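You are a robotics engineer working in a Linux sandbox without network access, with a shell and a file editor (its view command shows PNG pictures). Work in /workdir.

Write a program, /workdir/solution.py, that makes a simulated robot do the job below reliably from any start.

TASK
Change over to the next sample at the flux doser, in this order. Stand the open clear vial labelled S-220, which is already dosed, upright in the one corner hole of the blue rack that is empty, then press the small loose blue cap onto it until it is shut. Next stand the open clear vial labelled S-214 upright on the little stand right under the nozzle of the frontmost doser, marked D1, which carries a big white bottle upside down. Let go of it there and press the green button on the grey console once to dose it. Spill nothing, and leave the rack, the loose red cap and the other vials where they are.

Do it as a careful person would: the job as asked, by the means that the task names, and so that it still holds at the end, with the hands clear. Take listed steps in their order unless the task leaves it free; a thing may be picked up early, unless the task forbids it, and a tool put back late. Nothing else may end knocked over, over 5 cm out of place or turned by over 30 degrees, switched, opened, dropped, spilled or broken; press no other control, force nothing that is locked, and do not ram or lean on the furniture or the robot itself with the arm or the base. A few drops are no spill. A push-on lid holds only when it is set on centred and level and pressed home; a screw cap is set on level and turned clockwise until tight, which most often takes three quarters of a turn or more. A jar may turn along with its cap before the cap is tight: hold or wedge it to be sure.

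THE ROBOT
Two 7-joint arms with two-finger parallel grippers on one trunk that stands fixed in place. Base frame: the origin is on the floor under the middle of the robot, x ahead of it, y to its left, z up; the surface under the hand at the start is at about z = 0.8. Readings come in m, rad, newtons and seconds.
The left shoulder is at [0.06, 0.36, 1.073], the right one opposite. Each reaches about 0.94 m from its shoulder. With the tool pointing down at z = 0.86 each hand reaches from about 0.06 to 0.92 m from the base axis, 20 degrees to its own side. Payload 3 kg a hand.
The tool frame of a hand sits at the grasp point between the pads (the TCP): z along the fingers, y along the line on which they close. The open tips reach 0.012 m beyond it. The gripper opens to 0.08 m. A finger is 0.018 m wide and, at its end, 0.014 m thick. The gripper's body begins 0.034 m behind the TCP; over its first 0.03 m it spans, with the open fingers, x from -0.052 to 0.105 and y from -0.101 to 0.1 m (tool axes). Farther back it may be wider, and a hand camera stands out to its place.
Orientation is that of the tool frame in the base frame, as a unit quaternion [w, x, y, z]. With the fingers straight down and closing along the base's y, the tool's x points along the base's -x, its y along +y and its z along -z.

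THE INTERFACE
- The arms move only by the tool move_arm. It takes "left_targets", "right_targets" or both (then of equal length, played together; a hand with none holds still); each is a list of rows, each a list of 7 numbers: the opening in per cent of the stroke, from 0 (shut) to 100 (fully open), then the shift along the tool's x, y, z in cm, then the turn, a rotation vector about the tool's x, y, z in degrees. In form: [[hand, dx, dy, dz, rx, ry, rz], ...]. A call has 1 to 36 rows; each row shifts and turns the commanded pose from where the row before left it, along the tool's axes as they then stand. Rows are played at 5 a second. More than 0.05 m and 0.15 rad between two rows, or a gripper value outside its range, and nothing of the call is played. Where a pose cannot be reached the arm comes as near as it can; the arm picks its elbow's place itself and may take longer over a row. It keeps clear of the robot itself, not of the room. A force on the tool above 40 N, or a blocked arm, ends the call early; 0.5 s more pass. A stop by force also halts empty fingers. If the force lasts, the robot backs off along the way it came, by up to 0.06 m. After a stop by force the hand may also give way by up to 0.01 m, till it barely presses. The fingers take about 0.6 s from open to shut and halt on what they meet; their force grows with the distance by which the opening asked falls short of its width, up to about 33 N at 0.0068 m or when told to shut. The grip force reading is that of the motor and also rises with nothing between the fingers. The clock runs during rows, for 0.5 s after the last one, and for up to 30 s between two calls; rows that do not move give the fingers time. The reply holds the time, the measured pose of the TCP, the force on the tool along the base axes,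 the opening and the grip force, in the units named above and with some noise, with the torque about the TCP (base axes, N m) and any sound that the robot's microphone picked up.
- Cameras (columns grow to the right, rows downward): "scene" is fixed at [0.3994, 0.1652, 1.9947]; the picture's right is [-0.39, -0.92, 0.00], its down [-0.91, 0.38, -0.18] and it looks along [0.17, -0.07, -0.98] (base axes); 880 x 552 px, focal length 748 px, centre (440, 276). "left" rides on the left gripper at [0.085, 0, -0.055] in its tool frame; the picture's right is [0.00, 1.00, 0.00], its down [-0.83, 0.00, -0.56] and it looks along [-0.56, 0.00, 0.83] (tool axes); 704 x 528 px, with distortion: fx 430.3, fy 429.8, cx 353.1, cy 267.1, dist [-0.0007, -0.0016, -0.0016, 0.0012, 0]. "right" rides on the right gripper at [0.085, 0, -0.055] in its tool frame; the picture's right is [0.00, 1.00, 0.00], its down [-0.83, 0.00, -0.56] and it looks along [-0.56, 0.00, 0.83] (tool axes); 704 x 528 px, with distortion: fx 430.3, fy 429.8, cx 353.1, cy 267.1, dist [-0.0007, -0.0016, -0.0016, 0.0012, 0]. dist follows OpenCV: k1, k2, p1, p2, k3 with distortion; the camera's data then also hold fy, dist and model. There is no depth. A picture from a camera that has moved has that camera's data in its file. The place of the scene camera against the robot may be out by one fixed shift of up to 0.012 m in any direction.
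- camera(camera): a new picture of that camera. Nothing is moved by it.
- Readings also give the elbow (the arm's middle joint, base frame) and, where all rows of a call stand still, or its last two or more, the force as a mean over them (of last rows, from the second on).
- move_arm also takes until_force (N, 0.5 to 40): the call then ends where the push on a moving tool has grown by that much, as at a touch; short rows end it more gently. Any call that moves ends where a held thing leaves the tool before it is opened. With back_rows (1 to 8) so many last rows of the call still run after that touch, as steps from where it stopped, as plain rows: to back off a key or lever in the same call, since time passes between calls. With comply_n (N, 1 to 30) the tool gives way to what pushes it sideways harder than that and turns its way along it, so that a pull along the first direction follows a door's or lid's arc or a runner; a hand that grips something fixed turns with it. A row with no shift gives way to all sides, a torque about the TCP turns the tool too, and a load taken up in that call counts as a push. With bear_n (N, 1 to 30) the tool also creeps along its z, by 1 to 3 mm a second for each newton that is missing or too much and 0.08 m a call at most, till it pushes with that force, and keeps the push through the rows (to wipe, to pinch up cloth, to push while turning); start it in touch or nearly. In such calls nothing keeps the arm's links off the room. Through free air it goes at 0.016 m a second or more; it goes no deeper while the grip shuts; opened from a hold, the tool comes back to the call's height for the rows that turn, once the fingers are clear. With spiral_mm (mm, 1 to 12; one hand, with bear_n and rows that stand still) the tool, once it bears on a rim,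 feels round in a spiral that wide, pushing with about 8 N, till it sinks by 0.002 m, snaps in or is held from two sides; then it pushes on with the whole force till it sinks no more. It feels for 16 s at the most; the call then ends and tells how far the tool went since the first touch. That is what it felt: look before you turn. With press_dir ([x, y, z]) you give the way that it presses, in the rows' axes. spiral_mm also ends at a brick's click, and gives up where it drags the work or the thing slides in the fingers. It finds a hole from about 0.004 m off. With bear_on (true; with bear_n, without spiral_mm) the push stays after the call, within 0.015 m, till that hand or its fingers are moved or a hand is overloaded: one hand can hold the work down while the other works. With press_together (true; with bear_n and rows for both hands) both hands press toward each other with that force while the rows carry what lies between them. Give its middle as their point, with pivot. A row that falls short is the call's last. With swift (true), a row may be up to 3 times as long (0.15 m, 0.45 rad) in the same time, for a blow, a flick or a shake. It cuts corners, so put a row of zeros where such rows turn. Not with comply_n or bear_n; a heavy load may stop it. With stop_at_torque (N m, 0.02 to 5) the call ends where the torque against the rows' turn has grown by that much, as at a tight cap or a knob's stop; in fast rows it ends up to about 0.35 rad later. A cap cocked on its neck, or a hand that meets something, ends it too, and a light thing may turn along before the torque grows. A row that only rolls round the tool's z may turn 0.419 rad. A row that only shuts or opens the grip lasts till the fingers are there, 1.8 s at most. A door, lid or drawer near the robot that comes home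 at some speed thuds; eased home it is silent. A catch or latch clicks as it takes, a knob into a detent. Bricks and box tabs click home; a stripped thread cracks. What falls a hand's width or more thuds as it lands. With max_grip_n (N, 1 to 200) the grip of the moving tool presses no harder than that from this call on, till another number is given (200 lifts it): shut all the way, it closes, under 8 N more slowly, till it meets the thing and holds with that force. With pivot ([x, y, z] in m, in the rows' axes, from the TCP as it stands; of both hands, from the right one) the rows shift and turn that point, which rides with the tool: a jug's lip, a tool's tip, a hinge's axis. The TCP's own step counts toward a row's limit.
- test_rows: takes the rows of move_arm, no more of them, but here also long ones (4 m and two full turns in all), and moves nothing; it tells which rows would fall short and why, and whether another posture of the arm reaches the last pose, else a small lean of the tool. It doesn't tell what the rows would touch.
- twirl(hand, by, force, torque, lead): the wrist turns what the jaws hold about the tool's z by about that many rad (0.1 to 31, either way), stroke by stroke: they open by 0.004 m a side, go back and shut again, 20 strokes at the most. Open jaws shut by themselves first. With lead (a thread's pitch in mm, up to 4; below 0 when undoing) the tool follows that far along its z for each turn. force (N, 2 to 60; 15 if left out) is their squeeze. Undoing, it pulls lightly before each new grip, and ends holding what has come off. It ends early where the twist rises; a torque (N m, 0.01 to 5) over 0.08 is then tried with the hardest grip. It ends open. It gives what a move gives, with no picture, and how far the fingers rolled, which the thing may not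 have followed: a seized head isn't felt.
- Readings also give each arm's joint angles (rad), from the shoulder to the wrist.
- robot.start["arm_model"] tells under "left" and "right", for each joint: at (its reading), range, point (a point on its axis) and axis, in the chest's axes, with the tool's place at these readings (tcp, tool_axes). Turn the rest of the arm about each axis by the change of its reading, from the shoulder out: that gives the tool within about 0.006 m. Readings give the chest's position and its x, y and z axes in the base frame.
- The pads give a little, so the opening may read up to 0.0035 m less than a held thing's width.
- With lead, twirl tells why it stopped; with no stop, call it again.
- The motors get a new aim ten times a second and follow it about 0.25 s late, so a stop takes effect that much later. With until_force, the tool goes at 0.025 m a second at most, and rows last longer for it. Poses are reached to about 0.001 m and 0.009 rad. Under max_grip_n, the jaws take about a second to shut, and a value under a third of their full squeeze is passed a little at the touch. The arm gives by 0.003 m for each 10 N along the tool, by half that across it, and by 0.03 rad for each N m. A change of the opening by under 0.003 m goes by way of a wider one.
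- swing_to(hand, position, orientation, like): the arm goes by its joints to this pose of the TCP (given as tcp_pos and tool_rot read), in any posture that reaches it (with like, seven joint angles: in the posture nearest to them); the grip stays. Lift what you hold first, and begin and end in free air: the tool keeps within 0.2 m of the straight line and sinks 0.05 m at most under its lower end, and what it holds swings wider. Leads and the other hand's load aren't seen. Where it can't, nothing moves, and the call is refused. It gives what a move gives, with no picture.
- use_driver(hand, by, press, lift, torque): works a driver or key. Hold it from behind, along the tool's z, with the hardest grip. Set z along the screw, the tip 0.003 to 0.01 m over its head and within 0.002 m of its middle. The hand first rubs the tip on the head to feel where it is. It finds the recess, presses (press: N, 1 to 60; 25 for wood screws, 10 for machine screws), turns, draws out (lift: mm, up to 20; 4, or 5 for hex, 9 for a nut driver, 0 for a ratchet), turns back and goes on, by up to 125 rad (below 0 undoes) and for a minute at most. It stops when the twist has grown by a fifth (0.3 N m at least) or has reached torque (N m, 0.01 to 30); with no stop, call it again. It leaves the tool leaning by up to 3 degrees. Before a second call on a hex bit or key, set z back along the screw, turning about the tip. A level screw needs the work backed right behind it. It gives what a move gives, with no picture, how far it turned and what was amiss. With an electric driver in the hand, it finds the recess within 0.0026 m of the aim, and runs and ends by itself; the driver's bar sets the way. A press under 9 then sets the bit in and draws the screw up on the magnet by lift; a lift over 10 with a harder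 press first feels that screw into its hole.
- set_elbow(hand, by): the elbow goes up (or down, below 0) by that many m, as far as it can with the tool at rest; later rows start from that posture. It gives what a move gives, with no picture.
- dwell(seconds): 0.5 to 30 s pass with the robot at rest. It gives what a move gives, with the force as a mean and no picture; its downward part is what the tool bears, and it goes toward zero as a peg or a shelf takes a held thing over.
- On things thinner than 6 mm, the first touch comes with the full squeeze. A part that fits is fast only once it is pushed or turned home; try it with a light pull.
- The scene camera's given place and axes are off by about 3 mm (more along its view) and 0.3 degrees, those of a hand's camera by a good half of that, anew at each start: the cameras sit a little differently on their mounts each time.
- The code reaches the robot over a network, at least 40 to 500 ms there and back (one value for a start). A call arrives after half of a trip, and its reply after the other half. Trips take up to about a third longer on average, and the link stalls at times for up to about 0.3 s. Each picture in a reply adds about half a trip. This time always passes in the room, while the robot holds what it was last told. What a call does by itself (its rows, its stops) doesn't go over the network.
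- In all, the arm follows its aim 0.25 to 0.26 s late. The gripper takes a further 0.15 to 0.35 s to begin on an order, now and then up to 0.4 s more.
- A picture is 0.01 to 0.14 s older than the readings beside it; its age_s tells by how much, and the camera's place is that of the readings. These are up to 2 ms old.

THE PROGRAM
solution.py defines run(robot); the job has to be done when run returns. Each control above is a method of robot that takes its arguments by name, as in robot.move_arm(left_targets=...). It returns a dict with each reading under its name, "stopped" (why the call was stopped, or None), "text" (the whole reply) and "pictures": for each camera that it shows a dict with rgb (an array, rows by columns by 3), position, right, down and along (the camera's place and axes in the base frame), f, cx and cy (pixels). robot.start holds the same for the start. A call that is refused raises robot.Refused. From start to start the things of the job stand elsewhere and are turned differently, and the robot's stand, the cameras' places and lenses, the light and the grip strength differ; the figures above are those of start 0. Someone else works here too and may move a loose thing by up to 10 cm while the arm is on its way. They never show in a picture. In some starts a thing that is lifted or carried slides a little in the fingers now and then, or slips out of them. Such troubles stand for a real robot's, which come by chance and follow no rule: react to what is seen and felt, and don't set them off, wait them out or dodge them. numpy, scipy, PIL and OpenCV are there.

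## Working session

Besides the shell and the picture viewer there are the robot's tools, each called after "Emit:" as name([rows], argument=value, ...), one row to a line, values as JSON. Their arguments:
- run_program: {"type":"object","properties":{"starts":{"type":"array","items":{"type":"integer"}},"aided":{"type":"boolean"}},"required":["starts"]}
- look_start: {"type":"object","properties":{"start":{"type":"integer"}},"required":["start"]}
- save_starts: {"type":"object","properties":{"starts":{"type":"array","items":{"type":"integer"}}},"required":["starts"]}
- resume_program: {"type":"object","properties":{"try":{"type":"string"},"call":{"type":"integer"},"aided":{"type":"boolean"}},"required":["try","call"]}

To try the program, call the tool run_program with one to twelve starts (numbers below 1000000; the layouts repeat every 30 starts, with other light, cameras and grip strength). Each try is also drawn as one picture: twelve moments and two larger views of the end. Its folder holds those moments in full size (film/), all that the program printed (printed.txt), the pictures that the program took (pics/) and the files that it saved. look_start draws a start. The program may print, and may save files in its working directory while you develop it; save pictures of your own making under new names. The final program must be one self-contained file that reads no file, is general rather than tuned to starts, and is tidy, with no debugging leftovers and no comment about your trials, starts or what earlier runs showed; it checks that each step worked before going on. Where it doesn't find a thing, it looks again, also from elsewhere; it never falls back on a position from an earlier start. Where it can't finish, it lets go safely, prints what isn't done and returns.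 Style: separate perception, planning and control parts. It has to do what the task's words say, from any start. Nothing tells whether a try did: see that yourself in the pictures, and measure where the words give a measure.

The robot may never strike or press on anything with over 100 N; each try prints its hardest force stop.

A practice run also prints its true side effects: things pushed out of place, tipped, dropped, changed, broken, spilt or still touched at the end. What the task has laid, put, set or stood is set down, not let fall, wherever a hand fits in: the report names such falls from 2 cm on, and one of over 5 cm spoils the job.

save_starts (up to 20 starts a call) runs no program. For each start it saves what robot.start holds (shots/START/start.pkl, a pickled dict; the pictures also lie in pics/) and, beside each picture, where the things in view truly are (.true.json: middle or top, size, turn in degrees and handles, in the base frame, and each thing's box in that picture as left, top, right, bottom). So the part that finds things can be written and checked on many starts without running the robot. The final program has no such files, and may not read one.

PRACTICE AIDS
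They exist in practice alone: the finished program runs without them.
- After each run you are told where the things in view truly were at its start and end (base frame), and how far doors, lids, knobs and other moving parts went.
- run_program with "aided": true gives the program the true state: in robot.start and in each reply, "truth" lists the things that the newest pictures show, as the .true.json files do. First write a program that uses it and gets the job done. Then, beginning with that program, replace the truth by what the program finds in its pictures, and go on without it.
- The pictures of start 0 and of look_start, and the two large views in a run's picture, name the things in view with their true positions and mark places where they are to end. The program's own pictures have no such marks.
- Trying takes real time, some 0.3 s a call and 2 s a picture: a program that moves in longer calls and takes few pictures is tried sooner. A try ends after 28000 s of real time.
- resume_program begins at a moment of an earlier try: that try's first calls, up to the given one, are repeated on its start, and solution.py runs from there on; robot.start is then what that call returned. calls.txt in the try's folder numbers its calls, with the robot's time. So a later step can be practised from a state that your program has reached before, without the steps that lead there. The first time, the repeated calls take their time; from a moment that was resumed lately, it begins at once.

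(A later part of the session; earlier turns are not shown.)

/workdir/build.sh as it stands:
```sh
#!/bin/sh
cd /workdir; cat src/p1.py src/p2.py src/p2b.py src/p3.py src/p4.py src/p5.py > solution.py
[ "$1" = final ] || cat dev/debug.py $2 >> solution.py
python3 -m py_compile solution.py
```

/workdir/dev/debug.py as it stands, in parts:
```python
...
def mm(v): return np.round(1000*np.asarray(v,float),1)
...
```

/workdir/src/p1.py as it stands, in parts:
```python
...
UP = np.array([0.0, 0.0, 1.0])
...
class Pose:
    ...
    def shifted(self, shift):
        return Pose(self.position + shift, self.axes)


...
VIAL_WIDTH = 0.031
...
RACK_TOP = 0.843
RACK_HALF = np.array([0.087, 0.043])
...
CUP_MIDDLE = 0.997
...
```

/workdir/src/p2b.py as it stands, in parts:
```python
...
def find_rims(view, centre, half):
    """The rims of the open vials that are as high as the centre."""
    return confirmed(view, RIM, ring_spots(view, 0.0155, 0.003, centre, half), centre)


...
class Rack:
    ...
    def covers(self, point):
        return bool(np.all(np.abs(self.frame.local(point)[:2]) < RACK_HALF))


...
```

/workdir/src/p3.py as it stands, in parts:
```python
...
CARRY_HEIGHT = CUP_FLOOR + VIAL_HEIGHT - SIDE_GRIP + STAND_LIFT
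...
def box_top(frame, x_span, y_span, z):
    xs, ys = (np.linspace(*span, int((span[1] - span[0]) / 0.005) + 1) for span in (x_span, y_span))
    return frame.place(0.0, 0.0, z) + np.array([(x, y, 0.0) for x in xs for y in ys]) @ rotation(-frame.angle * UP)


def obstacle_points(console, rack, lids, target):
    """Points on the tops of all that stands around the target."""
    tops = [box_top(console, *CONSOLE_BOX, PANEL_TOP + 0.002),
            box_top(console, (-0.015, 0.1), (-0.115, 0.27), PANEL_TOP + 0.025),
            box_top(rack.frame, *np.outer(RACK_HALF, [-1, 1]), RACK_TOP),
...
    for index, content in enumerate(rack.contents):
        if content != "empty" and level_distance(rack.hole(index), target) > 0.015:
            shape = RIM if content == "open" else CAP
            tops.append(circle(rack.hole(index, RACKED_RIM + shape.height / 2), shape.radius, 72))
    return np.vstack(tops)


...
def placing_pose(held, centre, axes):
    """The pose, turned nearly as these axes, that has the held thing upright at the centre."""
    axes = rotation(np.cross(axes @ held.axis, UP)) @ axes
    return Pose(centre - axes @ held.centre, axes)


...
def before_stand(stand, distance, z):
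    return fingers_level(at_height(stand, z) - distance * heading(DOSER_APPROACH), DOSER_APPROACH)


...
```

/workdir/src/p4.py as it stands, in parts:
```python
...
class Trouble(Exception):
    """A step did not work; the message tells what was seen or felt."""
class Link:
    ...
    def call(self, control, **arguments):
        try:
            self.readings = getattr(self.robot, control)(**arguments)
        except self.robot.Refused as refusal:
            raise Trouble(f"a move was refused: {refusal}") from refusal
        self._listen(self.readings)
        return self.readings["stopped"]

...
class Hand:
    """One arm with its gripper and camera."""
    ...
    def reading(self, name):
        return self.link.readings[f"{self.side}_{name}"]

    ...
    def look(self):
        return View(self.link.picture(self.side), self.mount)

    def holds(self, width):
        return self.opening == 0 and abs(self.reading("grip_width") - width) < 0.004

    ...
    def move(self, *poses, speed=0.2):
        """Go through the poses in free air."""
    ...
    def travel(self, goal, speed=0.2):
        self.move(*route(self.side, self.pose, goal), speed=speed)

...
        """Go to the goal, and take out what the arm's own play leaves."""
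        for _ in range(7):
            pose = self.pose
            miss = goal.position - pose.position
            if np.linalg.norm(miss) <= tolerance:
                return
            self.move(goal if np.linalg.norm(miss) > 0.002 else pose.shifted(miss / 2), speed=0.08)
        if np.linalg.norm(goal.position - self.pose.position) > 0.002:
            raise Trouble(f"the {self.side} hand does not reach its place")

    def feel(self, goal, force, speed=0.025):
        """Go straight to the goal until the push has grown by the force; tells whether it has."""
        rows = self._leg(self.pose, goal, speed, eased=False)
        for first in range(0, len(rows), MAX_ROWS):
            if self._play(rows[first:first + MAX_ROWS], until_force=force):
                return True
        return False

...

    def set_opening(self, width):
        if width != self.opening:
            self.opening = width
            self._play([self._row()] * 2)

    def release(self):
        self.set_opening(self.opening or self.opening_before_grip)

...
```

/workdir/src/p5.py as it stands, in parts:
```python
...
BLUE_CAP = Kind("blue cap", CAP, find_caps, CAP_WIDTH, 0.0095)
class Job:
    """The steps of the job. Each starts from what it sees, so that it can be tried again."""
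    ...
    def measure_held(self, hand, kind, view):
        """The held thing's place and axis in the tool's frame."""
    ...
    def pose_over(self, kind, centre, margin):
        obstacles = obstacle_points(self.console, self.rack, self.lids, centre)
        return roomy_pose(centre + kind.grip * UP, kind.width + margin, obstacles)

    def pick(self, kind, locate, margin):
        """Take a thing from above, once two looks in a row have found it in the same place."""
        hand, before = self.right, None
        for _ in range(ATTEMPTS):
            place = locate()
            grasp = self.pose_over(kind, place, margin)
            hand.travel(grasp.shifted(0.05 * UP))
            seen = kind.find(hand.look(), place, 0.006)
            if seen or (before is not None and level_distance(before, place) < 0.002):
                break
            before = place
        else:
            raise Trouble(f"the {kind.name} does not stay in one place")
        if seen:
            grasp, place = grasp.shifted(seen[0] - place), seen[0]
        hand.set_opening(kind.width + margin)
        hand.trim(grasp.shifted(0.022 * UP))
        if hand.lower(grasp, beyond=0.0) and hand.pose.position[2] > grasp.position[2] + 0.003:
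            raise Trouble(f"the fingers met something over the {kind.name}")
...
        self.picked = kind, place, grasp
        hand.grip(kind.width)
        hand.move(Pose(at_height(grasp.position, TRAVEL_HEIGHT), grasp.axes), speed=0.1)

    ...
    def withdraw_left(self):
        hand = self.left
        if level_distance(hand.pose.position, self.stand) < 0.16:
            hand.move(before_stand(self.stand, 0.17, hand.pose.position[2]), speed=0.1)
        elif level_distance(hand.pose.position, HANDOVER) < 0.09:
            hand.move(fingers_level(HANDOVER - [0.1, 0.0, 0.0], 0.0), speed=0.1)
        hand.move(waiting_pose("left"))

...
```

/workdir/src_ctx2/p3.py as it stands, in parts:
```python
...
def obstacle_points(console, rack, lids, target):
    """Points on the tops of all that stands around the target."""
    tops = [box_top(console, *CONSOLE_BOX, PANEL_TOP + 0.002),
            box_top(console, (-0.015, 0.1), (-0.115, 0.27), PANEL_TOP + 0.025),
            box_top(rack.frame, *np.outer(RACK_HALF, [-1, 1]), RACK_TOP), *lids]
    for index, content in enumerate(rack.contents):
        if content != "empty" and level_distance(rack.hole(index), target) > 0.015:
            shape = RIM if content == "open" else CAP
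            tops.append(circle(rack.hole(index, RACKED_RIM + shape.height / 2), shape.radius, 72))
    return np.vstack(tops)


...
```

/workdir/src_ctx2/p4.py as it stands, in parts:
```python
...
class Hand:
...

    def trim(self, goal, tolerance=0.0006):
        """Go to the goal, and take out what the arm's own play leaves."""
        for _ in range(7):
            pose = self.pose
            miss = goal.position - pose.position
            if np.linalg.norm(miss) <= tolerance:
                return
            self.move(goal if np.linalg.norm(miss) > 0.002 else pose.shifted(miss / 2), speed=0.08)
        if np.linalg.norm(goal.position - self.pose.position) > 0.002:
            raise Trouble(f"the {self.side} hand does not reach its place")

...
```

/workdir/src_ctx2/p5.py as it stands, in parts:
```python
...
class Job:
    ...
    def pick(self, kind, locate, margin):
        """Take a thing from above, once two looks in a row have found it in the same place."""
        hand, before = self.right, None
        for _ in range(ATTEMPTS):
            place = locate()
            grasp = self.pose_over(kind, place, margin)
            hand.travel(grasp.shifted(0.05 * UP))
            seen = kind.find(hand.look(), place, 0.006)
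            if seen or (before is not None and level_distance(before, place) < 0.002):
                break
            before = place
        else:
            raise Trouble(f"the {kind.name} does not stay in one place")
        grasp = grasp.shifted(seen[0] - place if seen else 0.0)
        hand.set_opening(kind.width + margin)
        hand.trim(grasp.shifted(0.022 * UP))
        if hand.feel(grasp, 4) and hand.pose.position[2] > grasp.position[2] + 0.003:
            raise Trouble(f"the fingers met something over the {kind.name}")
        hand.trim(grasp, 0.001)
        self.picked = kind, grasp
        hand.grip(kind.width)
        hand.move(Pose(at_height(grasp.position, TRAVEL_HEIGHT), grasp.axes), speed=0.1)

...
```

```bash
cd /workdir && python3 - <<'EOF'
def sub(path, old, new, n=1):
    s=open(path).read(); assert s.count(old)==n,(path,old,s.count(old)); open(path,'w').write(s.replace(old,new))
sub('src/p3.py','''            box_top(rack.frame, *np.outer(RACK_HALF, [-1, 1]), RACK_TOP), *lids]
''','''            box_top(rack.frame, *np.outer(RACK_HALF, [-1, 1]), RACK_TOP),
            *(lid for lid in lids if not rack.covers(lid.mean(0)))]
''')
sub('src/p4.py','def trim(self, goal, tolerance=0.0006):','def trim(self, goal, tolerance=0.001):')
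sub('src/p4.py','''    def lower(self, goal):
        """Go down, gently from just over the goal, until what is held stands; tells whether it does."""
        return self.feel(goal.shifted(0.004 * UP), 3) or self.feel(goal.shifted(-0.012 * UP), 2.5, speed=0.008)
''','''    def lower(self, goal, beyond=0.012):
        """Go down to the goal and beyond, gently at the end, until something is met; tells whether it is."""
        return self.feel(goal.shifted(0.004 * UP), 3) or self.feel(goal.shifted(-beyond * UP), 2.5, speed=0.008)
''')
p='src/p5.py'
sub(p,'if hand.feel(grasp, 4) and hand.pose','if hand.lower(grasp, beyond=0.0) and hand.pose')
s=open(p).read()
import re
s=re.sub(r'(\.trim\(.*), 0\.001\)\n',r'\1)\n',s)
open(p,'w').write(s)
EOF
grep -n "trim(" src/p5.py; ./build.sh dev && echo built
```

```text
140:        hand.trim(grasp.shifted(0.022 * UP))
143:        hand.trim(grasp)
170:            hand.trim(pose.shifted(0.008 * UP), 0.0005)
186:        hand.trim(pose.shifted(0.006 * UP))
203:        right.trim(placing_pose(held, HANDOVER + SIDE_GRIP * UP, offer.axes))
207:        left.trim(take)
223:        right.trim(take)
234:        hand.trim(over.shifted(-0.05 * heading(DOSER_APPROACH)))
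238:        hand.trim(over)
258:        hand.trim(pose.shifted(0.055 * UP))
311:        hand.trim(pose.shifted(0.05 * UP))
built
```

```bash
cd /workdir && cat > dev/x2.py <<'EOF'

# fault injection
COUNT={}
def first(n): COUNT[n]=COUNT.get(n,0)+1; return COUNT[n]==1
_pco=Job.press_cap_on
def press_cap_on(self,rim):
    if not first('cap'): return _pco(self,rim)
    hand=self.right; hover=self.pose_over(BLUE_CAP,rim,0.012).shifted(0.05*UP); hand.travel(hover); v=hand.look()
    pose=placing_pose(self.measure_held(hand,BLUE_CAP,v),find_rims(v,rim,0.006)[0],hover.axes)
    hand.trim(pose.shifted(0.006*UP),0.0005); hand.release(); raise Trouble('injected: cap let go over the rim')
Job.press_cap_on=press_cap_on
_grip=Hand.grip
def grip(self,w):
    if self.side=='left' and first('lgrip'): raise Trouble('injected: left grip')
    _grip(self,w)
Hand.grip=grip
_sd=Job.set_down
def set_down(self,hand,kind,pose):
    if hand.side=='left':
        hand.feel(pose.shifted(0.01*UP),3); raise Trouble('injected: stand')
    _sd(self,hand,kind,pose)
Job.set_down=set_down
EOF
./build.sh dev dev/x2.py && echo built
```

```text
built
```

Emit:
run_program(starts=[14,15], aided=true)

```text
start 14: the program ran to its end; ended at 458 s after 205 calls; force stops 0; side effects: none; picture: runs/016_start14/film.png
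truly, at the start (base frame, m): dosed sample vial middle [0.365, -0.077, 0.831], turned 80.0 degrees; corner blue rack well top [0.498, -0.298, 0.804], turned -90.0 degrees; sample vial middle [0.456, -0.172, 0.835], turned -90.0 degrees; first doser stand top [0.806, 0.319, 0.995], turned -90.0 degrees; dose button middle [0.629, 0.022, 0.856], slid to -0.0 (shut 0.0, open 0.004); front mixer clamp middle [0.571, 0.434, 1.268], turned to 0.0 degrees (shut 0.0, open 155.0); front mixer cup middle [0.582, 0.433, 1.206], turned to 0.0 degrees (shut 0.0, open 360.0); dosing cap middle [0.806, 0.319, 1.286], turned -90.0 degrees; vial cap middle [0.456, -0.214, 0.865], turned -90.0 degrees; flux bottle middle [0.806, 0.319, 1.431], turned -90.0 degrees; vial cap middle [0.456, -0.298, 0.865], turned -90.0 degrees; blank vial middle [0.498, -0.214, 0.835], turned -90.0 degrees; blank vial middle [0.498, -0.172, 0.835], turned -90.0 degrees; sample vial middle [0.456, -0.214, 0.835], turned -90.0 degrees; jar lid middle [0.47, -0.39, 0.859], turned -90.0 degrees
truly, at the end (base frame, m): dosed sample vial middle [0.497, -0.299, 0.835], turned 45.0 degrees; corner blue rack well top [0.498, -0.298, 0.804], turned -90.0 degrees; sample vial middle [0.456, -0.172, 0.835], turned -78.0 degrees; first doser stand top [0.806, 0.319, 0.995], turned -90.0 degrees; dose button middle [0.629, 0.022, 0.856], slid to -0.0 (shut 0.0, open 0.004); vial cap middle [0.456, -0.298, 0.865], turned -90.0 degrees; jar lid middle [0.47, -0.39, 0.859], turned -90.0 degrees; vial cap middle [0.497, -0.299, 0.865], turned -121.0 degrees; vial cap middle [0.456, -0.214, 0.865], turned -90.0 degrees; jar lid middle [0.47, -0.475, 0.859], turned -90.0 degrees; rejected sample vial middle [0.456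, -0.298, 0.835], turned -90.0 degrees; iron ore jar middle [0.47, -0.39, 0.831], turned -90.0 degrees; doser dial middle [0.629, 0.142, 0.86], turned to 0.0 degrees (shut 0.0, open 135.0); vial cap middle [0.47, 0.1, 0.804], turned -90.0 degrees; extraction switch middle [0.629, 0.21, 0.86], turned to 60.0 degrees (shut 0.0, open 60.0); sample vial middle [0.456, -0.214, 0.835], turned -90.0 degrees
truly, parts that move: dose button slides from 0 (shut) to 4 (open) mm: -0 at the start, -0 to -0 on the way, -0 at the end; front mixer clamp turns from 0 (shut) to 155 (open) degrees: 0 at the start, 0 to 0 on the way, 0 at the end; front mixer cup turns from 0 (shut) to 360 (open) degrees: 0 at the start, 0 to 0 on the way, 0 at the end; reset switch turns from 0 (shut) to 60 (open) degrees: 60 at the start, 60 to 60 on the way, 60 at the end; front mixer button slides from 0 (shut) to 4 (open) mm: -0 at the start, -0 to -0 on the way, -0 at the end; grams dial turns from 0 (shut) to 100 (open) degrees: 0 at the start, 0 to 0 on the way, 0 at the end; rear mixer button slides from 0 (shut) to 4 (open) mm: -0 at the start, -0 to -0 on the way, -0 at the end; emergency stop button slides from 0 (shut) to 8 (open) mm: 0 at the start, 0 to 0 on the way, 0 at the end
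trouble: injected: cap let go over the rim
trouble: injected: left grip
trouble: injected: stand
trouble: injected: stand
trouble: injected: stand
Stopped because injected: stand. Not done: stand S-214 under the nozzle; press the green button.

start 15: the program ran to its end; ended at 429 s after 176 calls; force stops 0; side effects: sample is still touched; picture: runs/016_start15/film.png
truly, at the start (base frame, m): dosed sample vial middle [0.619, -0.115, 0.831], turned 109.0 degrees; corner blue rack well top [0.805, -0.292, 0.804], turned -83.0 degrees; sample vial middle [0.749, -0.172, 0.835], turned -83.0 degrees; first doser stand top [0.856, 0.32, 0.995], turned -90.0 degrees; dose button middle [0.679, 0.022, 0.856], slid to -0.0 (shut 0.0, open 0.004); front mixer cup middle [0.632, 0.433, 1.206], turned to 0.0 degrees (shut 0.0, open 360.0); front mixer clamp middle [0.621, 0.434, 1.268], turned to 0.0 degrees (shut 0.0, open 155.0); extraction switch middle [0.679, 0.21, 0.86], turned to 60.0 degrees (shut 0.0, open 60.0); doser dial middle [0.679, 0.142, 0.86], turned to 0.0 degrees (shut 0.0, open 135.0); reset switch middle [0.671, 0.278, 0.86], turned to 60.0 degrees (shut 0.0, open 60.0); vial cap middle [0.52, 0.1, 0.804], turned -90.0 degrees; grams dial middle [0.679, 0.078, 0.86], turned to 0.0 degrees (shut 0.0, open 100.0); dosing cap middle [0.856, 0.32, 1.286], turned -90.0 degrees; main switch middle [0.76, 0.21, 0.859], turned to 90.0 degrees (shut 0.0, open 90.0); vial cap middle [0.754, -0.214, 0.865], turned -83.0 degrees; vial cap middle [0.764, -0.297, 0.865], turned -83.0 degrees
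truly, at the end (base frame, m): dosed sample vial middle [0.804, -0.291, 0.835], turned 91.0 degrees; corner blue rack well top [0.805, -0.292, 0.804], turned -83.0 degrees; sample vial middle [0.588, 0.03, 1.058], turned -106.0 degrees; first doser stand top [0.856, 0.32, 0.995], turned -90.0 degrees; dose button middle [0.679, 0.022, 0.856], slid to -0.0 (shut 0.0, open 0.004); grams dial middle [0.679, 0.078, 0.86], turned to 0.0 degrees (shut 0.0, open 100.0); front mixer button middle [0.679, -0.026, 0.856], slid to -0.0 (shut 0.0, open 0.004); rear mixer button middle [0.679, -0.074, 0.856], slid to -0.0 (shut 0.0, open 0.004); doser dial middle [0.679, 0.142, 0.86], turned to 0.0 degrees (shut 0.0, open 135.0); vial cap middle [0.52, 0.1, 0.804], turned -90.0 degrees; emergency stop button middle [0.76, -0.07, 0.874], slid to 0.0 (shut 0.0, open 0.008); extraction switch middle [0.679, 0.21, 0.86], turned to 60.0 degrees (shut 0.0, open 60.0); main switch middle [0.76, 0.21, 0.859], turned to 90.0 degrees (shut 0.0, open 90.0); reset switch middle [0.671, 0.278, 0.86], turned to 60.0 degrees (shut 0.0, open 60.0); vial cap middle [0.754, -0.214, 0.865], turned -83.0 degrees; blank vial middle [0.79, -0.167, 0.835], turned -83.0 degrees
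truly, parts that move: dose button slides from 0 (shut) to 4 (open) mm: -0 at the start, -0 to -0 on the way, -0 at the end; front mixer cup turns from 0 (shut) to 360 (open) degrees: 0 at the start, 0 to 0 on the way, 0 at the end; front mixer clamp turns from 0 (shut) to 155 (open) degrees: 0 at the start, 0 to 0 on the way, 0 at the end; extraction switch turns from 0 (shut) to 60 (open) degrees: 60 at the start, 60 to 60 on the way, 60 at the end; doser dial turns from 0 (shut) to 135 (open) degrees: 0 at the start, 0 to 0 on the way, 0 at the end; reset switch turns from 0 (shut) to 60 (open) degrees: 60 at the start, 60 to 60 on the way, 60 at the end; grams dial turns from 0 (shut) to 100 (open) degrees: 0 at the start, 0 to 0 on the way, 0 at the end; main switch turns from 0 (shut) to 90 (open) degrees: 90 at the start, 90 to 90 on the way, 90 at the end
trouble: injected: cap let go over the rim
trouble: injected: left grip
trouble: injected: stand
trouble: injected: stand
trouble: the vial met something on its way under the nozzle
trouble: the vial is not to be made out between the fingers
Stopped because the vial met something on its way under the nozzle. Not done: stand S-214 under the nozzle; press the green button.
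```

```bash
cd /workdir && grep -n "injected: left grip" runs/016_start15/log.txt; awk '/injected: left grip/{f=1} f' runs/016_start15/log.txt | grep -v "survey_rack\|roomy\|room \|find_r" | cut -c1-200 | tail -85; ls runs/016_start15/pics | tail -5
```

```text
173:TROUBLE injected: left grip
272.3 attempt>recover>put_back>lower>feel r 11 [ 749.5 -171.7  863.3] w 29.9 F [ 0.3 -0.2 -0.2] 3 
273.8 attempt>recover>put_back>lower>feel r 10 [ 749.2 -171.8  860.9] w 29.9 F [ 0.8 -0.1 -0.5] 2.5 stopped in row 4 (right hand): TOUCH
275.3 attempt>recover>release>set_opening r 2 [ 749.2 -171.9  860.9] w 41.1 F [ 0.2 -0.4  0.8]  
277.8 attempt>recover>move r 9 [ 749.5 -172.   910.9] w 41.1 F [-0.7  0.2 -0.2]  
282.9 attempt>recover>travel>move r 22 [ 419.5 -348.8 1098.9] w 41.1 F [ 0.4 -0.1 -0.1]  
  pic 29 right
     T sample vial (0.75, -0.172, 0.835) 0
  pic 30 right
296.1 attempt>load_doser>pick>travel>move r 20 [ 749.2 -171.3  910.5] w 80.1 F [0.2 0.  0. ]  
  pic 31 right
298.5 attempt>load_doser>pick>set_opening r 2 [ 749.2 -171.4  910.6] w 40.9 F [ 0.4 -0.1 -0.2]  
300.6 attempt>load_doser>pick>trim>move r 7 [ 748.5 -171.4  883.4] w 40.9 F [ 0.4 -0.5  0. ]  
302.1 attempt>load_doser>pick>lower>feel r 4 [ 749.2 -171.1  865.8] w 40.9 F [-0.4 -0.5  0.1] 3 
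303.6 attempt>load_doser>pick>lower>feel r 4 [ 749.  -171.2  860. ] w 40.9 F [ 0.2 -0.1  0. ] 2.5 
304.6 attempt>load_doser>pick>trim>move r 2 [ 749.  -171.3  860.3] w 40.9 F [-0.2  0.  -0.2]  
306.5 attempt>load_doser>pick>grip>grip r 3 [ 749.4 -171.4  861.2] w 31.2 F [ 0.5 -0.6  3.2]  
309.2 attempt>load_doser>pick>move r 10 [ 748.9 -170.4  960. ] w 31.2 F [-0.2 -1.1  0. ]  
311.7 attempt>load_doser>hand_over>move l 9 [ 479.6   29.8 1044.5] w 50.9 F [-0.5  0.7  0.8]  
315.2 attempt>load_doser>hand_over>travel>move r 14 [ 579.9 -168.3 1071.8] w 31.2 F [ 0.4 -1.2  0. ]  
317.9 attempt>load_doser>hand_over>move r 10 [ 579.6  -39.8 1071.2] w 31.2 F [0.2 0.2 0.5]  
  pic 32 right
     T sample vial (0.58, -0.04, 1.045) 1
   fit_freely Fit [ 578.6  -39.7 1075.4] axis [-0.6  0.3 57.3] sup 0.99
   measure_held Fit [ 0.8  0.7 -4.2] axis [  0.2   0.5 -57.3] sup 0.99
   placing_pose Pose [ 581.    29.9 1071.8] yaw 33
321.0 attempt>load_doser>hand_over>trim>move r 10 [ 581.8   29.3 1071.9] w 31.2 F [ 0.1 -0.1 -0.3]  
323.5 attempt>load_doser>hand_over>move l 9 [ 540.1   29.9 1045.6] w 50.9 F [ 0.1 -0.2  0.1]  
325.8 attempt>load_doser>hand_over>feel l 8 [ 580.2   30.6 1044.1] w 50.9 F [ 0.2 -0.1  0.9] 4 
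326.9 attempt>load_doser>hand_over>trim>move l 2 [ 580.    30.9 1045. ] w 50.9 F [ 0.   0.2 -0.4]  
329.0 attempt>load_doser>hand_over>grip>grip l 3 [ 580.    29.6 1045.1] w 29.9 F [-0.5 -2.1 -0.1]  
330.5 attempt>load_doser>hand_over>set_opening r 2 [ 581.3   28.9 1072. ] w 47.2 F [ 0.1 -0.6  0.5]  
332.8 attempt>load_doser>hand_over>move r 8 [ 581.6   29.6 1112.5] w 47.2 F [0.4 0.  0.9]  
335.9 attempt>load_doser>hand_over>move r 12 [ 529.9 -219.6 1111.6] w 47.2 F [-0.3  0.1  0.3]  
341.4 attempt>load_doser>stand_under_nozzle>move l 24 [ 801.6  267.6 1049.5] w 29.9 F [ 0.1 -0.3  0.2]  
  pic 33 left
     T sample vial (0.803, 0.269, 1.05) 0
   fit_freely Fit [ 802.9  269.  1080.5] axis [ 0.1 -0.3 57.3] sup 0.97
   measure_held Fit [31.   0.   1.7] axis [57.3  0.4 -0.4] sup 0.97
   placing_pose Pose [ 853.9  318.8 1025.1] yaw -135
343.9 attempt>load_doser>stand_under_nozzle>trim>move l 7 [ 818.8  283.8 1048.2] w 29.9 F [ 0.5  0.1 -0.4]  
346.6 attempt>load_doser>stand_under_nozzle>feel l 10 [ 854.   318.  1048.4] w 29.9 F [-1.1 -0.7 -0.3] 3 
347.7 attempt>load_doser>stand_under_nozzle>trim>move l 2 [ 854.4  319.1 1048.7] w 29.9 F [ 0.2  0.4 -0.1]  
349.0 attempt>load_doser>stand_under_nozzle>set_down>feel l 3 [ 853.8  319.  1035.7] w 29.9 F [ 0.2 -1.  -1. ] 3 
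TROUBLE injected: stand
351.5 attempt>recover>move r 9 [ 529.9 -219.8 1162.1] w 47.2 F [-0.4  0.7  0.3]  
354.6 attempt>recover>travel>move r 12 [ 420.7 -350.4 1100. ] w 47.2 F [-0.4  0.  -0.2]  
356.9 attempt>recover>move l 8 [ 854.   318.8 1048.8] w 29.9 F [ 1.3 -1.3  0.5]  
360.4 attempt>recover>withdraw_left>move l 14 [ 734.6  200.8 1048.5] w 29.9 F [-0.3 -0.7 -0.8]  
363.7 attempt>recover>withdraw_left>move l 13 [ 459.5  149.6 1100.2] w 29.9 F [ 1.2  0.7 -1.4]  
369.6 attempt>load_doser>stand_under_nozzle>move l 26 [ 802.4  267.  1048.2] w 29.3 F [ 0.4  0.6 -0.3]  
  pic 34 left
     T sample vial (0.805, 0.269, 1.052) 0
   fit_freely Fit [ 804.7  269.4 1082.3] axis [ 0.5 -0.1 57.3] sup 0.96
   measure_held Fit [34.1 -0.   3.2] axis [57.3  0.6  0. ] sup 0.96
   placing_pose Pose [ 853.2  317.9 1021.9] yaw -135
372.4 attempt>load_doser>stand_under_nozzle>trim>move l 7 [ 817.6  282.  1046.2] w 28.6 F [ 0.  -0.1  0.3]  
375.3 attempt>load_doser>stand_under_nozzle>feel l 11 [ 853.7  317.9 1045.9] w 28.6 F [-0.7 -0.4 -0.6] 3 
376.6 attempt>load_doser>stand_under_nozzle>set_down>feel l 3 [ 853.8  317.9 1032.2] w 28.6 F [ 0.  -0.2 -0.7] 3 
TROUBLE injected: stand
379.1 attempt>recover>move r 9 [ 420.7 -350.3 1150.5] w 47.2 F [ 0.2 -0.2 -0.8]  
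381.6 attempt>recover>travel>move r 9 [ 420.1 -349.6 1100.1] w 47.2 F [ 0.2 -0.5  0.2]  
383.9 attempt>recover>move l 8 [ 852.9  318.5 1049.2] w 28.6 F [ 0.2 -0.2  0.5]  
387.4 attempt>recover>withdraw_left>move l 14 [ 735.4  199.7 1047.6] w 28.6 F [-0.3  0.5  0.2]  
390.6 attempt>recover>withdraw_left>move l 13 [ 460.2  151.6 1100.1] w 28.6 F [-0.7  0.  -0.7]  
397.1 attempt>load_doser>stand_under_nozzle>move l 26 [ 801.1  268.1 1049.3] w 28.2 F [ 0.3  0.  -0.4]  
  pic 35 left
     T sample vial (0.806, 0.272, 1.062) 14
   fit_freely Fit [ 804.9  268.8 1095.8] axis [ 9.1  3.2 56.5] sup 0.47
   measure_held Fit [46.5  2.1  3.3] axis [56.5  4.   8.8] sup 0.47
   placing_pose Pose [ 858.7  322.3 1009.5] yaw -135
404.9 attempt>load_doser>stand_under_nozzle>trim>move l 8 [ 824.   286.3 1034.2] w 28.2 F [-0.1  0.3  0.3]  
406.0 attempt>load_doser>stand_under_nozzle>trim>move l 2 [ 824.   286.3 1034.3] w 28.2 F [ 0.4  0.1 -0.1]  
407.1 attempt>load_doser>stand_under_nozzle>trim>move l 2 [ 823.7  286.7 1033.8] w 28.2 F [-0.1  0.4 -0.3]  
409.9 attempt>load_doser>stand_under_nozzle>feel l 10 [ 853.7  318.3 1032.3] w 28.2 F [-1.9 -0.8 -1.3] 3 stopped in row 10 (left hand): TOUCH
TROUBLE the vial met something on its way under the nozzle
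412.4 attempt>recover>move r 9 [ 420.4 -350.7 1150.7] w 47.2 F [-0.6 -0.2 -0.1]  
414.9 attempt>recover>travel>move r 9 [ 419.4 -349.7 1099.6] w 47.2 F [-0.4  0.4 -0.1]  
417.2 attempt>recover>move l 8 [ 853.6  318.8 1048.4] w 28.2 F [-0.2 -1.1  0.7]  
420.7 attempt>recover>withdraw_left>move l 14 [ 735.1  200.3 1048.4] w 28.3 F [-0.7  0.1 -1.3]  
424.0 attempt>recover>withdraw_left>move l 13 [ 459.8  149.  1100.6] w 28.3 F [0.3 0.2 0.3]  
428.9 give_up>hand_back>move l 21 [ 579.6   29.8 1045.5] w 28.3 F [ 0.2  0.2 -1. ]  
  pic 36 left
     T sample vial (0.588, 0.03, 1.058) 34
   fit_freely Fit [ 600.7   29.3 1075.3] axis [-7.7  4.2 56.6] sup 0.39
TROUBLE the vial is not to be made out between the fingers
189_left.png
200_left.json
200_left.png
213_left.json
213_left.png
```

```bash
cd /workdir && ls runs/016_start15/pics/*left.png | tail -4 | xargs python3 dev/mont.py /tmp/m.png 2 0.8 0; cat dev/mont.py | head -20; grep -h " l [0-9]* \[" runs/016_start14/log.txt | tail -45 | awk '{for(i=1;i<=NF;i++) if($i=="w") printf "%s:%s ", $1,$(i+1)}'; echo; grep "measure_held" runs/016_start14/log.txt | tail -5
```

```text
import sys,cv2,numpy as np
# mont.py out cols scale rot files...
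out,cols,sc,rot=sys.argv[1],int(sys.argv[2]),float(sys.argv[3]),int(sys.argv[4])
ims=[cv2.imread(f) for f in sys.argv[5:]]
h,w=ims[0].shape[:2]
ims=[cv2.resize(i[::-1,::-1] if rot else i,(int(w*sc),int(h*sc)),interpolation=cv2.INTER_AREA if sc<1 else cv2.INTER_CUBIC) for i in ims]
while len(ims)%cols: ims.append(ims[0]*0)
cv2.imwrite(out,np.vstack([np.hstack(ims[i:i+cols]) for i in range(0,len(ims),cols)]))
202.2:80.0 229.3:80.0 230.8:51.0 243.4:51.0 245.9:51.0 247.0:51.0 250.0:51.0 252.5:51.0 300.7:51.0 313.2:51.0 315.7:51.0 316.8:51.0 318.5:28.9 331.0:28.9 333.6:28.9 334.8:28.9 335.9:28.9 338.8:28.9 339.9:28.9 341.0:28.9 342.1:28.9 343.5:28.9 351.5:28.9 355.0:28.9 357.9:28.9 363.5:28.9 366.1:28.9 369.1:28.9 370.2:28.9 371.5:28.9 378.9:28.9 382.4:28.9 385.4:28.9 390.9:28.9 393.6:28.9 396.5:28.9 397.6:28.9 398.9:28.9 406.4:28.9 409.9:28.9 412.8:28.8 417.8:28.8 432.3:50.9 435.1:50.9 437.6:50.9 
   measure_held Fit [30.  -0.5  1.3] axis [57.3  0.5 -0.5] sup 0.96
   measure_held Fit [30.5 -1.   1.3] axis [57.3  0.4 -0.4] sup 0.97
   measure_held Fit [30.5 -0.7  0.9] axis [57.3  0.4 -0.5] sup 0.97
   measure_held Fit [32.2 -0.2  1.2] axis [57.3  0.3 -0.8] sup 0.95
   measure_held Fit [ 0.1  0.7 -4.4] axis [  1.1   0.2 -57.3] sup 0.92
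```

View /tmp/m.png

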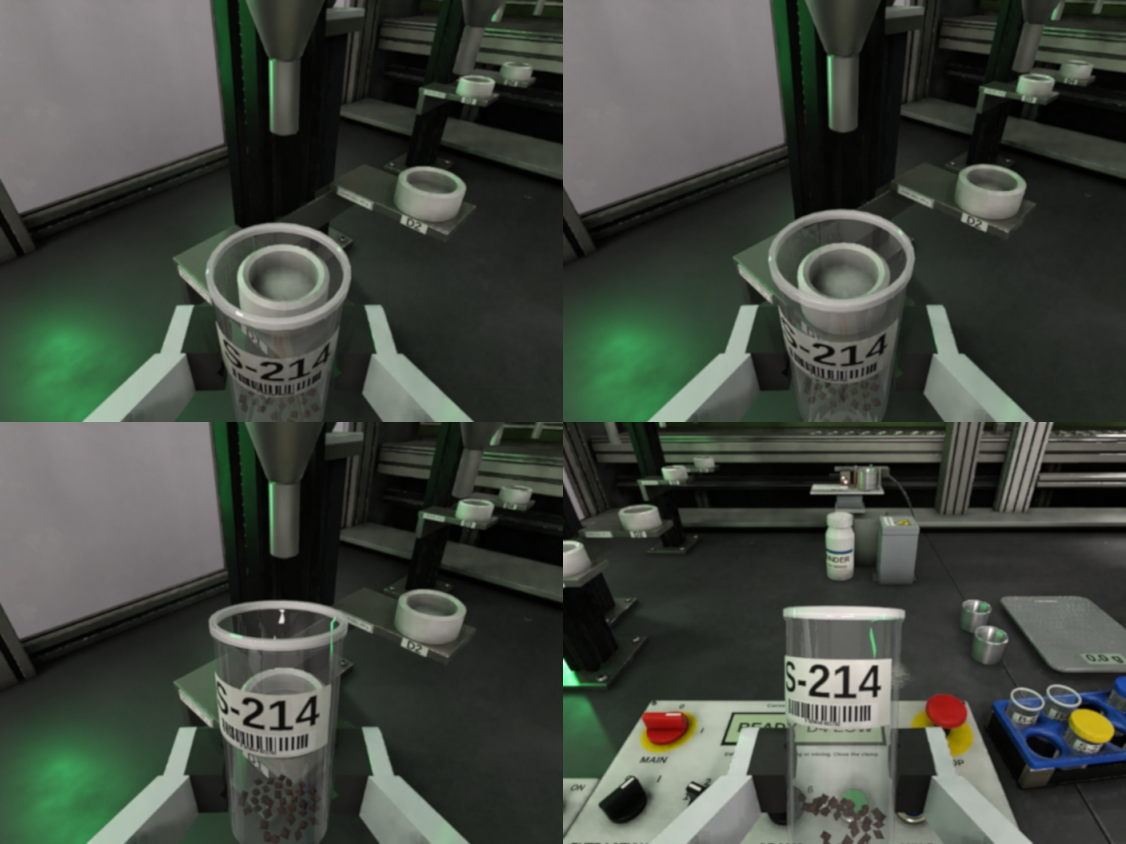

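```bash
cd /workdir && grep -n "32[3-9]\.\|33[0-6]\." runs/016_start15/calls.txt | cut -c1-150; grep find_mount runs/016_start15/log.txt; for d in runs/01[456]_*; do echo $d $(grep "hand_over>grip\|stand_under_nozzle>" $d/log.txt | awk '{for(i=1;i<=NF;i++) if($i=="w") printf "%s ", $(i+1)}' | cut -c1-60); done
```

```text
136:136 323.5 s move_arm
137:137 325.8 s move_arm
138:138 326.9 s move_arm
139:139 329.0 s move_arm
140:140 330.5 s move_arm
141:141 332.8 s move_arm
142:142 335.9 s move_arm
   find_mount [ 0.4 -0.4  0.7 -4.   2.1 -2.3] 214
   find_mount [ 1.3  0.4 -0.7  0.5 -2.3  2.7] 240
runs/014_start1 29.6 29.2 29.2 29.2 29.1 29.1 51.3 51.3
runs/014_start10 29.6 29.2 29.2 29.2 29.2 29.2 29.2 51.1 51.1
runs/014_start12 29.0 29.0 29.0 29.0 29.0 29.0 29.0 29.0 51.0 51.0
runs/014_start2 29.2 29.2 29.2 29.2 29.2 29.2 29.2 29.2 51.3 51.3
runs/014_start25 29.2 29.2 29.2 29.2 29.2 29.2 51.1 51.1
runs/014_start7 29.4 29.1 29.1 29.1 29.1 29.1 29.1 50.9 50.9
runs/015_start33 29.4 29.0 29.0 29.0 29.0 29.0 29.0 29.0 51.1 51.1
runs/015_start34 29.2 29.2 29.2 29.2 29.2 29.2 29.2 29.2 29.2 29.2 29.2 51.4
runs/015_start35 28.7 28.4 28.4 28.4 28.4 28.4 28.4 51.0 51.0
runs/015_start36 29.7 28.9 28.9 28.9 28.9 28.9 28.9 28.9 28.9 28.9 51.0 51.0
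runs/015_start38 29.0 29.0 29.0 29.0 29.0 29.0 29.0 29.0 29.0 51.2 51.2
runs/015_start39 29.3 29.0 29.0 29.0 29.0 29.0 29.0 29.0 29.0 50.8 50.8
runs/015_start41 29.8 29.8 29.8 29.8 29.8 29.8 51.5 51.5
runs/015_start43 29.2 29.2 29.2 29.2 29.2 29.2 29.2 51.2 51.2
runs/016_start14 28.9 28.9 28.9 28.9 28.9 28.9 28.9 28.9 28.9 28.9 28.9 28.9
runs/016_start15 29.9 29.9 29.9 29.9 29.9 29.9 29.3 28.6 28.6 28.6 28.2 28.2
```

```bash
cd /workdir && cat > dev/x3.py <<'EOF'

def run(robot):
    global GRIP_FORCE
    GRIP_FORCE=FORCE
    J=Job(robot); L,R=J.left,J.right; L.opening=0.051; R.opening=0.0; R.opening_before_grip=0.041
    J.stand=np.array([0.856,0.32,CUP_MIDDLE])
    L.grip(VIAL_WIDTH); R.set_opening(VIAL_WIDTH+0.016); R.move(R.pose.shifted(0.04*UP),speed=0.08); R.move(R.pose.shifted([-0.05,-0.25,0.0]))
    L.mount=np.array([1.3,0.4,-0.7,0.5,-2.3,2.7])/1000
    out=[]
    def rep():
        r=robot.camera(camera='left'); t=[x for x in r['truth'] if x['name']=='sample vial' and x['centre'][2]>0.9]
        P=L.pose
        out.append('%.0fs w%.1f %s t%s'%(r['time_s'],1000*L.reading('grip_width'),np.round(mm((np.array(t[0]['centre'])-P.position)@P.axes)) if t else None,t[0].get('tilt') if t else ''))
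    rep()
    for i in range(5):
        L.move(before_stand(J.stand,0.15,CARRY_HEIGHT),before_stand(J.stand,0.075,CARRY_HEIGHT),speed=0.12); rep()
        J.withdraw_left()
        J.link.call('dwell',seconds=8)
    print(FORCE,' | '.join(out))
FORCE=32
EOF
./build.sh dev dev/x3.py
```

```text
(no output)
```

Emit:
resume_program(try="016_start15", call=138, aided=true)

```text
start 15: the program crashed; ended at 333 s after 5 calls; force stops 0; side effects: sample is still touched; picture: runs/017_start15/film.png
truly, at the start (base frame, m): dosed sample vial middle [0.619, -0.115, 0.831], turned 109.0 degrees; corner blue rack well top [0.805, -0.292, 0.804], turned -83.0 degrees; sample vial middle [0.749, -0.172, 0.835], turned -83.0 degrees; first doser stand top [0.856, 0.32, 0.995], turned -90.0 degrees; dose button middle [0.679, 0.022, 0.856], slid to -0.0 (shut 0.0, open 0.004); front mixer cup middle [0.632, 0.433, 1.206], turned to 0.0 degrees (shut 0.0, open 360.0); front mixer clamp middle [0.621, 0.434, 1.268], turned to 0.0 degrees (shut 0.0, open 155.0); extraction switch middle [0.679, 0.21, 0.86], turned to 60.0 degrees (shut 0.0, open 60.0); doser dial middle [0.679, 0.142, 0.86], turned to 0.0 degrees (shut 0.0, open 135.0); reset switch middle [0.671, 0.278, 0.86], turned to 60.0 degrees (shut 0.0, open 60.0); vial cap middle [0.52, 0.1, 0.804], turned -90.0 degrees; grams dial middle [0.679, 0.078, 0.86], turned to 0.0 degrees (shut 0.0, open 100.0); dosing cap middle [0.856, 0.32, 1.286], turned -90.0 degrees; main switch middle [0.76, 0.21, 0.859], turned to 90.0 degrees (shut 0.0, open 90.0); vial cap middle [0.754, -0.214, 0.865], turned -83.0 degrees; vial cap middle [0.764, -0.297, 0.865], turned -83.0 degrees
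truly, at the end (base frame, m): dosed sample vial middle [0.805, -0.29, 0.835], turned 90.0 degrees; corner blue rack well top [0.805, -0.292, 0.804], turned -83.0 degrees; sample vial middle [0.581, 0.03, 1.047], turned -91.0 degrees; first doser stand top [0.856, 0.32, 0.995], turned -90.0 degrees; dose button middle [0.679, 0.022, 0.856], slid to -0.0 (shut 0.0, open 0.004); grams dial middle [0.679, 0.078, 0.86], turned to 0.0 degrees (shut 0.0, open 100.0); front mixer button middle [0.679, -0.026, 0.856], slid to -0.0 (shut 0.0, open 0.004); rear mixer button middle [0.679, -0.074, 0.856], slid to -0.0 (shut 0.0, open 0.004); doser dial middle [0.679, 0.142, 0.86], turned to 0.0 degrees (shut 0.0, open 135.0); vial cap middle [0.52, 0.1, 0.804], turned -90.0 degrees; emergency stop button middle [0.76, -0.07, 0.874], slid to 0.0 (shut 0.0, open 0.008); extraction switch middle [0.679, 0.21, 0.86], turned to 60.0 degrees (shut 0.0, open 60.0); main switch middle [0.76, 0.21, 0.859], turned to 90.0 degrees (shut 0.0, open 90.0); reset switch middle [0.671, 0.278, 0.86], turned to 60.0 degrees (shut 0.0, open 60.0); vial cap middle [0.754, -0.214, 0.865], turned -83.0 degrees; vial cap middle [0.764, -0.297, 0.865], turned -83.0 degrees
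truly, parts that move: dose button slides from 0 (shut) to 4 (open) mm: -0 at the start, -0 to -0 on the way, -0 at the end; front mixer cup turns from 0 (shut) to 360 (open) degrees: 0 at the start, 0 to 0 on the way, 0 at the end; front mixer clamp turns from 0 (shut) to 155 (open) degrees: 0 at the start, 0 to 0 on the way, 0 at the end; extraction switch turns from 0 (shut) to 60 (open) degrees: 60 at the start, 60 to 60 on the way, 60 at the end; doser dial turns from 0 (shut) to 135 (open) degrees: 0 at the start, 0 to 0 on the way, 0 at the end; reset switch turns from 0 (shut) to 60 (open) degrees: 60 at the start, 60 to 60 on the way, 60 at the end; grams dial turns from 0 (shut) to 100 (open) degrees: 0 at the start, 0 to 0 on the way, 0 at the end; main switch turns from 0 (shut) to 90 (open) degrees: 90 at the start, 90 to 90 on the way, 90 at the end
Traceback (most recent call last):
  File "solution.py", line 1242, in run
    rep()
    ~~~^^
  File "solution.py", line 1241, in rep
    out.append('%.0fs w%.1f %s t%s'%(r['time_s'],1000*L.reading('grip_width'),np.round(mm((np.array(t[0]['centre'])-P.position)@P.axes)) if t else None,t[0].get('tilt') if t else ''))
                                     ~^^^^^^^^^^
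KeyError: 'time_s'
```

```bash
cd /workdir && sed -i 's/^FORCE=.*/FORCE=14/' dev/x3.py && ./build.sh dev dev/x3.py
```

```text
(no output)
```

Emit:
resume_program(try="016_start15", call=138, aided=true)

```text
start 15: the program crashed; ended at 334 s after 5 calls; force stops 0; side effects: sample is still touched; picture: runs/018_start15/film.png
truly, at the start (base frame, m): dosed sample vial middle [0.619, -0.115, 0.831], turned 109.0 degrees; corner blue rack well top [0.805, -0.292, 0.804], turned -83.0 degrees; sample vial middle [0.749, -0.172, 0.835], turned -83.0 degrees; first doser stand top [0.856, 0.32, 0.995], turned -90.0 degrees; dose button middle [0.679, 0.022, 0.856], slid to -0.0 (shut 0.0, open 0.004); front mixer cup middle [0.632, 0.433, 1.206], turned to 0.0 degrees (shut 0.0, open 360.0); front mixer clamp middle [0.621, 0.434, 1.268], turned to 0.0 degrees (shut 0.0, open 155.0); extraction switch middle [0.679, 0.21, 0.86], turned to 60.0 degrees (shut 0.0, open 60.0); doser dial middle [0.679, 0.142, 0.86], turned to 0.0 degrees (shut 0.0, open 135.0); reset switch middle [0.671, 0.278, 0.86], turned to 60.0 degrees (shut 0.0, open 60.0); vial cap middle [0.52, 0.1, 0.804], turned -90.0 degrees; grams dial middle [0.679, 0.078, 0.86], turned to 0.0 degrees (shut 0.0, open 100.0); dosing cap middle [0.856, 0.32, 1.286], turned -90.0 degrees; main switch middle [0.76, 0.21, 0.859], turned to 90.0 degrees (shut 0.0, open 90.0); vial cap middle [0.754, -0.214, 0.865], turned -83.0 degrees; vial cap middle [0.764, -0.297, 0.865], turned -83.0 degrees
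truly, at the end (base frame, m): dosed sample vial middle [0.805, -0.29, 0.835], turned 90.0 degrees; corner blue rack well top [0.805, -0.292, 0.804], turned -83.0 degrees; sample vial middle [0.581, 0.03, 1.047], turned -91.0 degrees; first doser stand top [0.856, 0.32, 0.995], turned -90.0 degrees; dose button middle [0.679, 0.022, 0.856], slid to -0.0 (shut 0.0, open 0.004); grams dial middle [0.679, 0.078, 0.86], turned to 0.0 degrees (shut 0.0, open 100.0); front mixer button middle [0.679, -0.026, 0.856], slid to -0.0 (shut 0.0, open 0.004); rear mixer button middle [0.679, -0.074, 0.856], slid to -0.0 (shut 0.0, open 0.004); doser dial middle [0.679, 0.142, 0.86], turned to 0.0 degrees (shut 0.0, open 135.0); vial cap middle [0.52, 0.1, 0.804], turned -90.0 degrees; emergency stop button middle [0.76, -0.07, 0.874], slid to 0.0 (shut 0.0, open 0.008); extraction switch middle [0.679, 0.21, 0.86], turned to 60.0 degrees (shut 0.0, open 60.0); main switch middle [0.76, 0.21, 0.859], turned to 90.0 degrees (shut 0.0, open 90.0); reset switch middle [0.671, 0.278, 0.86], turned to 60.0 degrees (shut 0.0, open 60.0); vial cap middle [0.754, -0.214, 0.865], turned -83.0 degrees; vial cap middle [0.764, -0.297, 0.865], turned -83.0 degrees
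truly, parts that move: dose button slides from 0 (shut) to 4 (open) mm: -0 at the start, -0 to -0 on the way, -0 at the end; front mixer cup turns from 0 (shut) to 360 (open) degrees: 0 at the start, 0 to 0 on the way, 0 at the end; front mixer clamp turns from 0 (shut) to 155 (open) degrees: 0 at the start, 0 to 0 on the way, 0 at the end; extraction switch turns from 0 (shut) to 60 (open) degrees: 60 at the start, 60 to 60 on the way, 60 at the end; doser dial turns from 0 (shut) to 135 (open) degrees: 0 at the start, 0 to 0 on the way, 0 at the end; reset switch turns from 0 (shut) to 60 (open) degrees: 60 at the start, 60 to 60 on the way, 60 at the end; grams dial turns from 0 (shut) to 100 (open) degrees: 0 at the start, 0 to 0 on the way, 0 at the end; main switch turns from 0 (shut) to 90 (open) degrees: 90 at the start, 90 to 90 on the way, 90 at the end
Traceback (most recent call last):
  File "solution.py", line 1242, in run
    rep()
    ~~~^^
  File "solution.py", line 1241, in rep
    out.append('%.0fs w%.1f %s t%s'%(r['time_s'],1000*L.reading('grip_width'),np.round(mm((np.array(t[0]['centre'])-P.position)@P.axes)) if t else None,t[0].get('tilt') if t else ''))
                                     ~^^^^^^^^^^
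KeyError: 'time_s'
```

```bash
cd /workdir && sed -i "s/r\['time_s'\]/J.link.readings['time_s']/" dev/x3.py && ./build.sh dev dev/x3.py; grep ^FORCE dev/x3.py
```

```text
FORCE=14
```

Emit:
resume_program(try="016_start15", call=138, aided=true)

```text
start 15: the program ran to its end; ended at 438 s after 30 calls; force stops 0; side effects: sample is still touched; picture: runs/019_start15/film.png
truly, at the start (base frame, m): dosed sample vial middle [0.619, -0.115, 0.831], turned 109.0 degrees; corner blue rack well top [0.805, -0.292, 0.804], turned -83.0 degrees; sample vial middle [0.749, -0.172, 0.835], turned -83.0 degrees; first doser stand top [0.856, 0.32, 0.995], turned -90.0 degrees; dose button middle [0.679, 0.022, 0.856], slid to -0.0 (shut 0.0, open 0.004); front mixer cup middle [0.632, 0.433, 1.206], turned to 0.0 degrees (shut 0.0, open 360.0); front mixer clamp middle [0.621, 0.434, 1.268], turned to 0.0 degrees (shut 0.0, open 155.0); extraction switch middle [0.679, 0.21, 0.86], turned to 60.0 degrees (shut 0.0, open 60.0); doser dial middle [0.679, 0.142, 0.86], turned to 0.0 degrees (shut 0.0, open 135.0); reset switch middle [0.671, 0.278, 0.86], turned to 60.0 degrees (shut 0.0, open 60.0); vial cap middle [0.52, 0.1, 0.804], turned -90.0 degrees; grams dial middle [0.679, 0.078, 0.86], turned to 0.0 degrees (shut 0.0, open 100.0); dosing cap middle [0.856, 0.32, 1.286], turned -90.0 degrees; main switch middle [0.76, 0.21, 0.859], turned to 90.0 degrees (shut 0.0, open 90.0); vial cap middle [0.754, -0.214, 0.865], turned -83.0 degrees; vial cap middle [0.764, -0.297, 0.865], turned -83.0 degrees
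truly, at the end (base frame, m): dosed sample vial middle [0.805, -0.29, 0.835], turned 90.0 degrees; corner blue rack well top [0.805, -0.292, 0.804], turned -83.0 degrees; sample vial middle [0.463, 0.149, 1.113], turned -101.0 degrees; first doser stand top [0.856, 0.32, 0.995], turned -90.0 degrees; dose button middle [0.679, 0.022, 0.856], slid to -0.0 (shut 0.0, open 0.004); vial cap middle [0.52, 0.1, 0.804], turned -90.0 degrees; doser dial middle [0.679, 0.142, 0.86], turned to 0.0 degrees (shut 0.0, open 135.0); rear mixer button middle [0.679, -0.074, 0.856], slid to -0.0 (shut 0.0, open 0.004); extraction switch middle [0.679, 0.21, 0.86], turned to 60.0 degrees (shut 0.0, open 60.0); vial cap middle [0.754, -0.214, 0.865], turned -83.0 degrees; grams dial middle [0.679, 0.078, 0.86], turned to 0.0 degrees (shut 0.0, open 100.0); reset switch middle [0.671, 0.278, 0.86], turned to 60.0 degrees (shut 0.0, open 60.0); vial cap middle [0.764, -0.297, 0.865], turned -83.0 degrees; front mixer cup middle [0.632, 0.433, 1.206], turned to 0.0 degrees (shut 0.0, open 360.0); front mixer button middle [0.679, -0.026, 0.856], slid to -0.0 (shut 0.0, open 0.004); sample vial middle [0.754, -0.214, 0.835], turned -83.0 degrees
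truly, parts that move: dose button slides from 0 (shut) to 4 (open) mm: -0 at the start, -0 to -0 on the way, -0 at the end; front mixer cup turns from 0 (shut) to 360 (open) degrees: 0 at the start, 0 to 0 on the way, 0 at the end; front mixer clamp turns from 0 (shut) to 155 (open) degrees: 0 at the start, 0 to 0 on the way, 0 at the end; extraction switch turns from 0 (shut) to 60 (open) degrees: 60 at the start, 60 to 60 on the way, 60 at the end; doser dial turns from 0 (shut) to 135 (open) degrees: 0 at the start, 0 to 0 on the way, 0 at the end; reset switch turns from 0 (shut) to 60 (open) degrees: 60 at the start, 60 to 60 on the way, 60 at the end; grams dial turns from 0 (shut) to 100 (open) degrees: 0 at the start, 0 to 0 on the way, 0 at the end; main switch turns from 0 (shut) to 90 (open) degrees: 90 at the start, 90 to 90 on the way, 90 at the end
14 334s w30.1 [2. 0. 1.] t1 | 339s w30.1 [2. 0. 2.] t1 | 360s w30.2 [2. 0. 2.] t0 | 381s w29.8 [ 2. -0.  4.] t0 | 402s w29.2 [7. 0. 3.] t0 | 422s w29.0 [10.  0.  3.] t0
```

```bash
cd /workdir && sed -i "s/^FORCE=.*/FORCE=7/; s/J.link.call('dwell',seconds=8)/rep(); J.link.call('dwell',seconds=8); rep()/" dev/x3.py && ./build.sh dev dev/x3.py; grep ^FORCE dev/x3.py
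```

```text
FORCE=7
```

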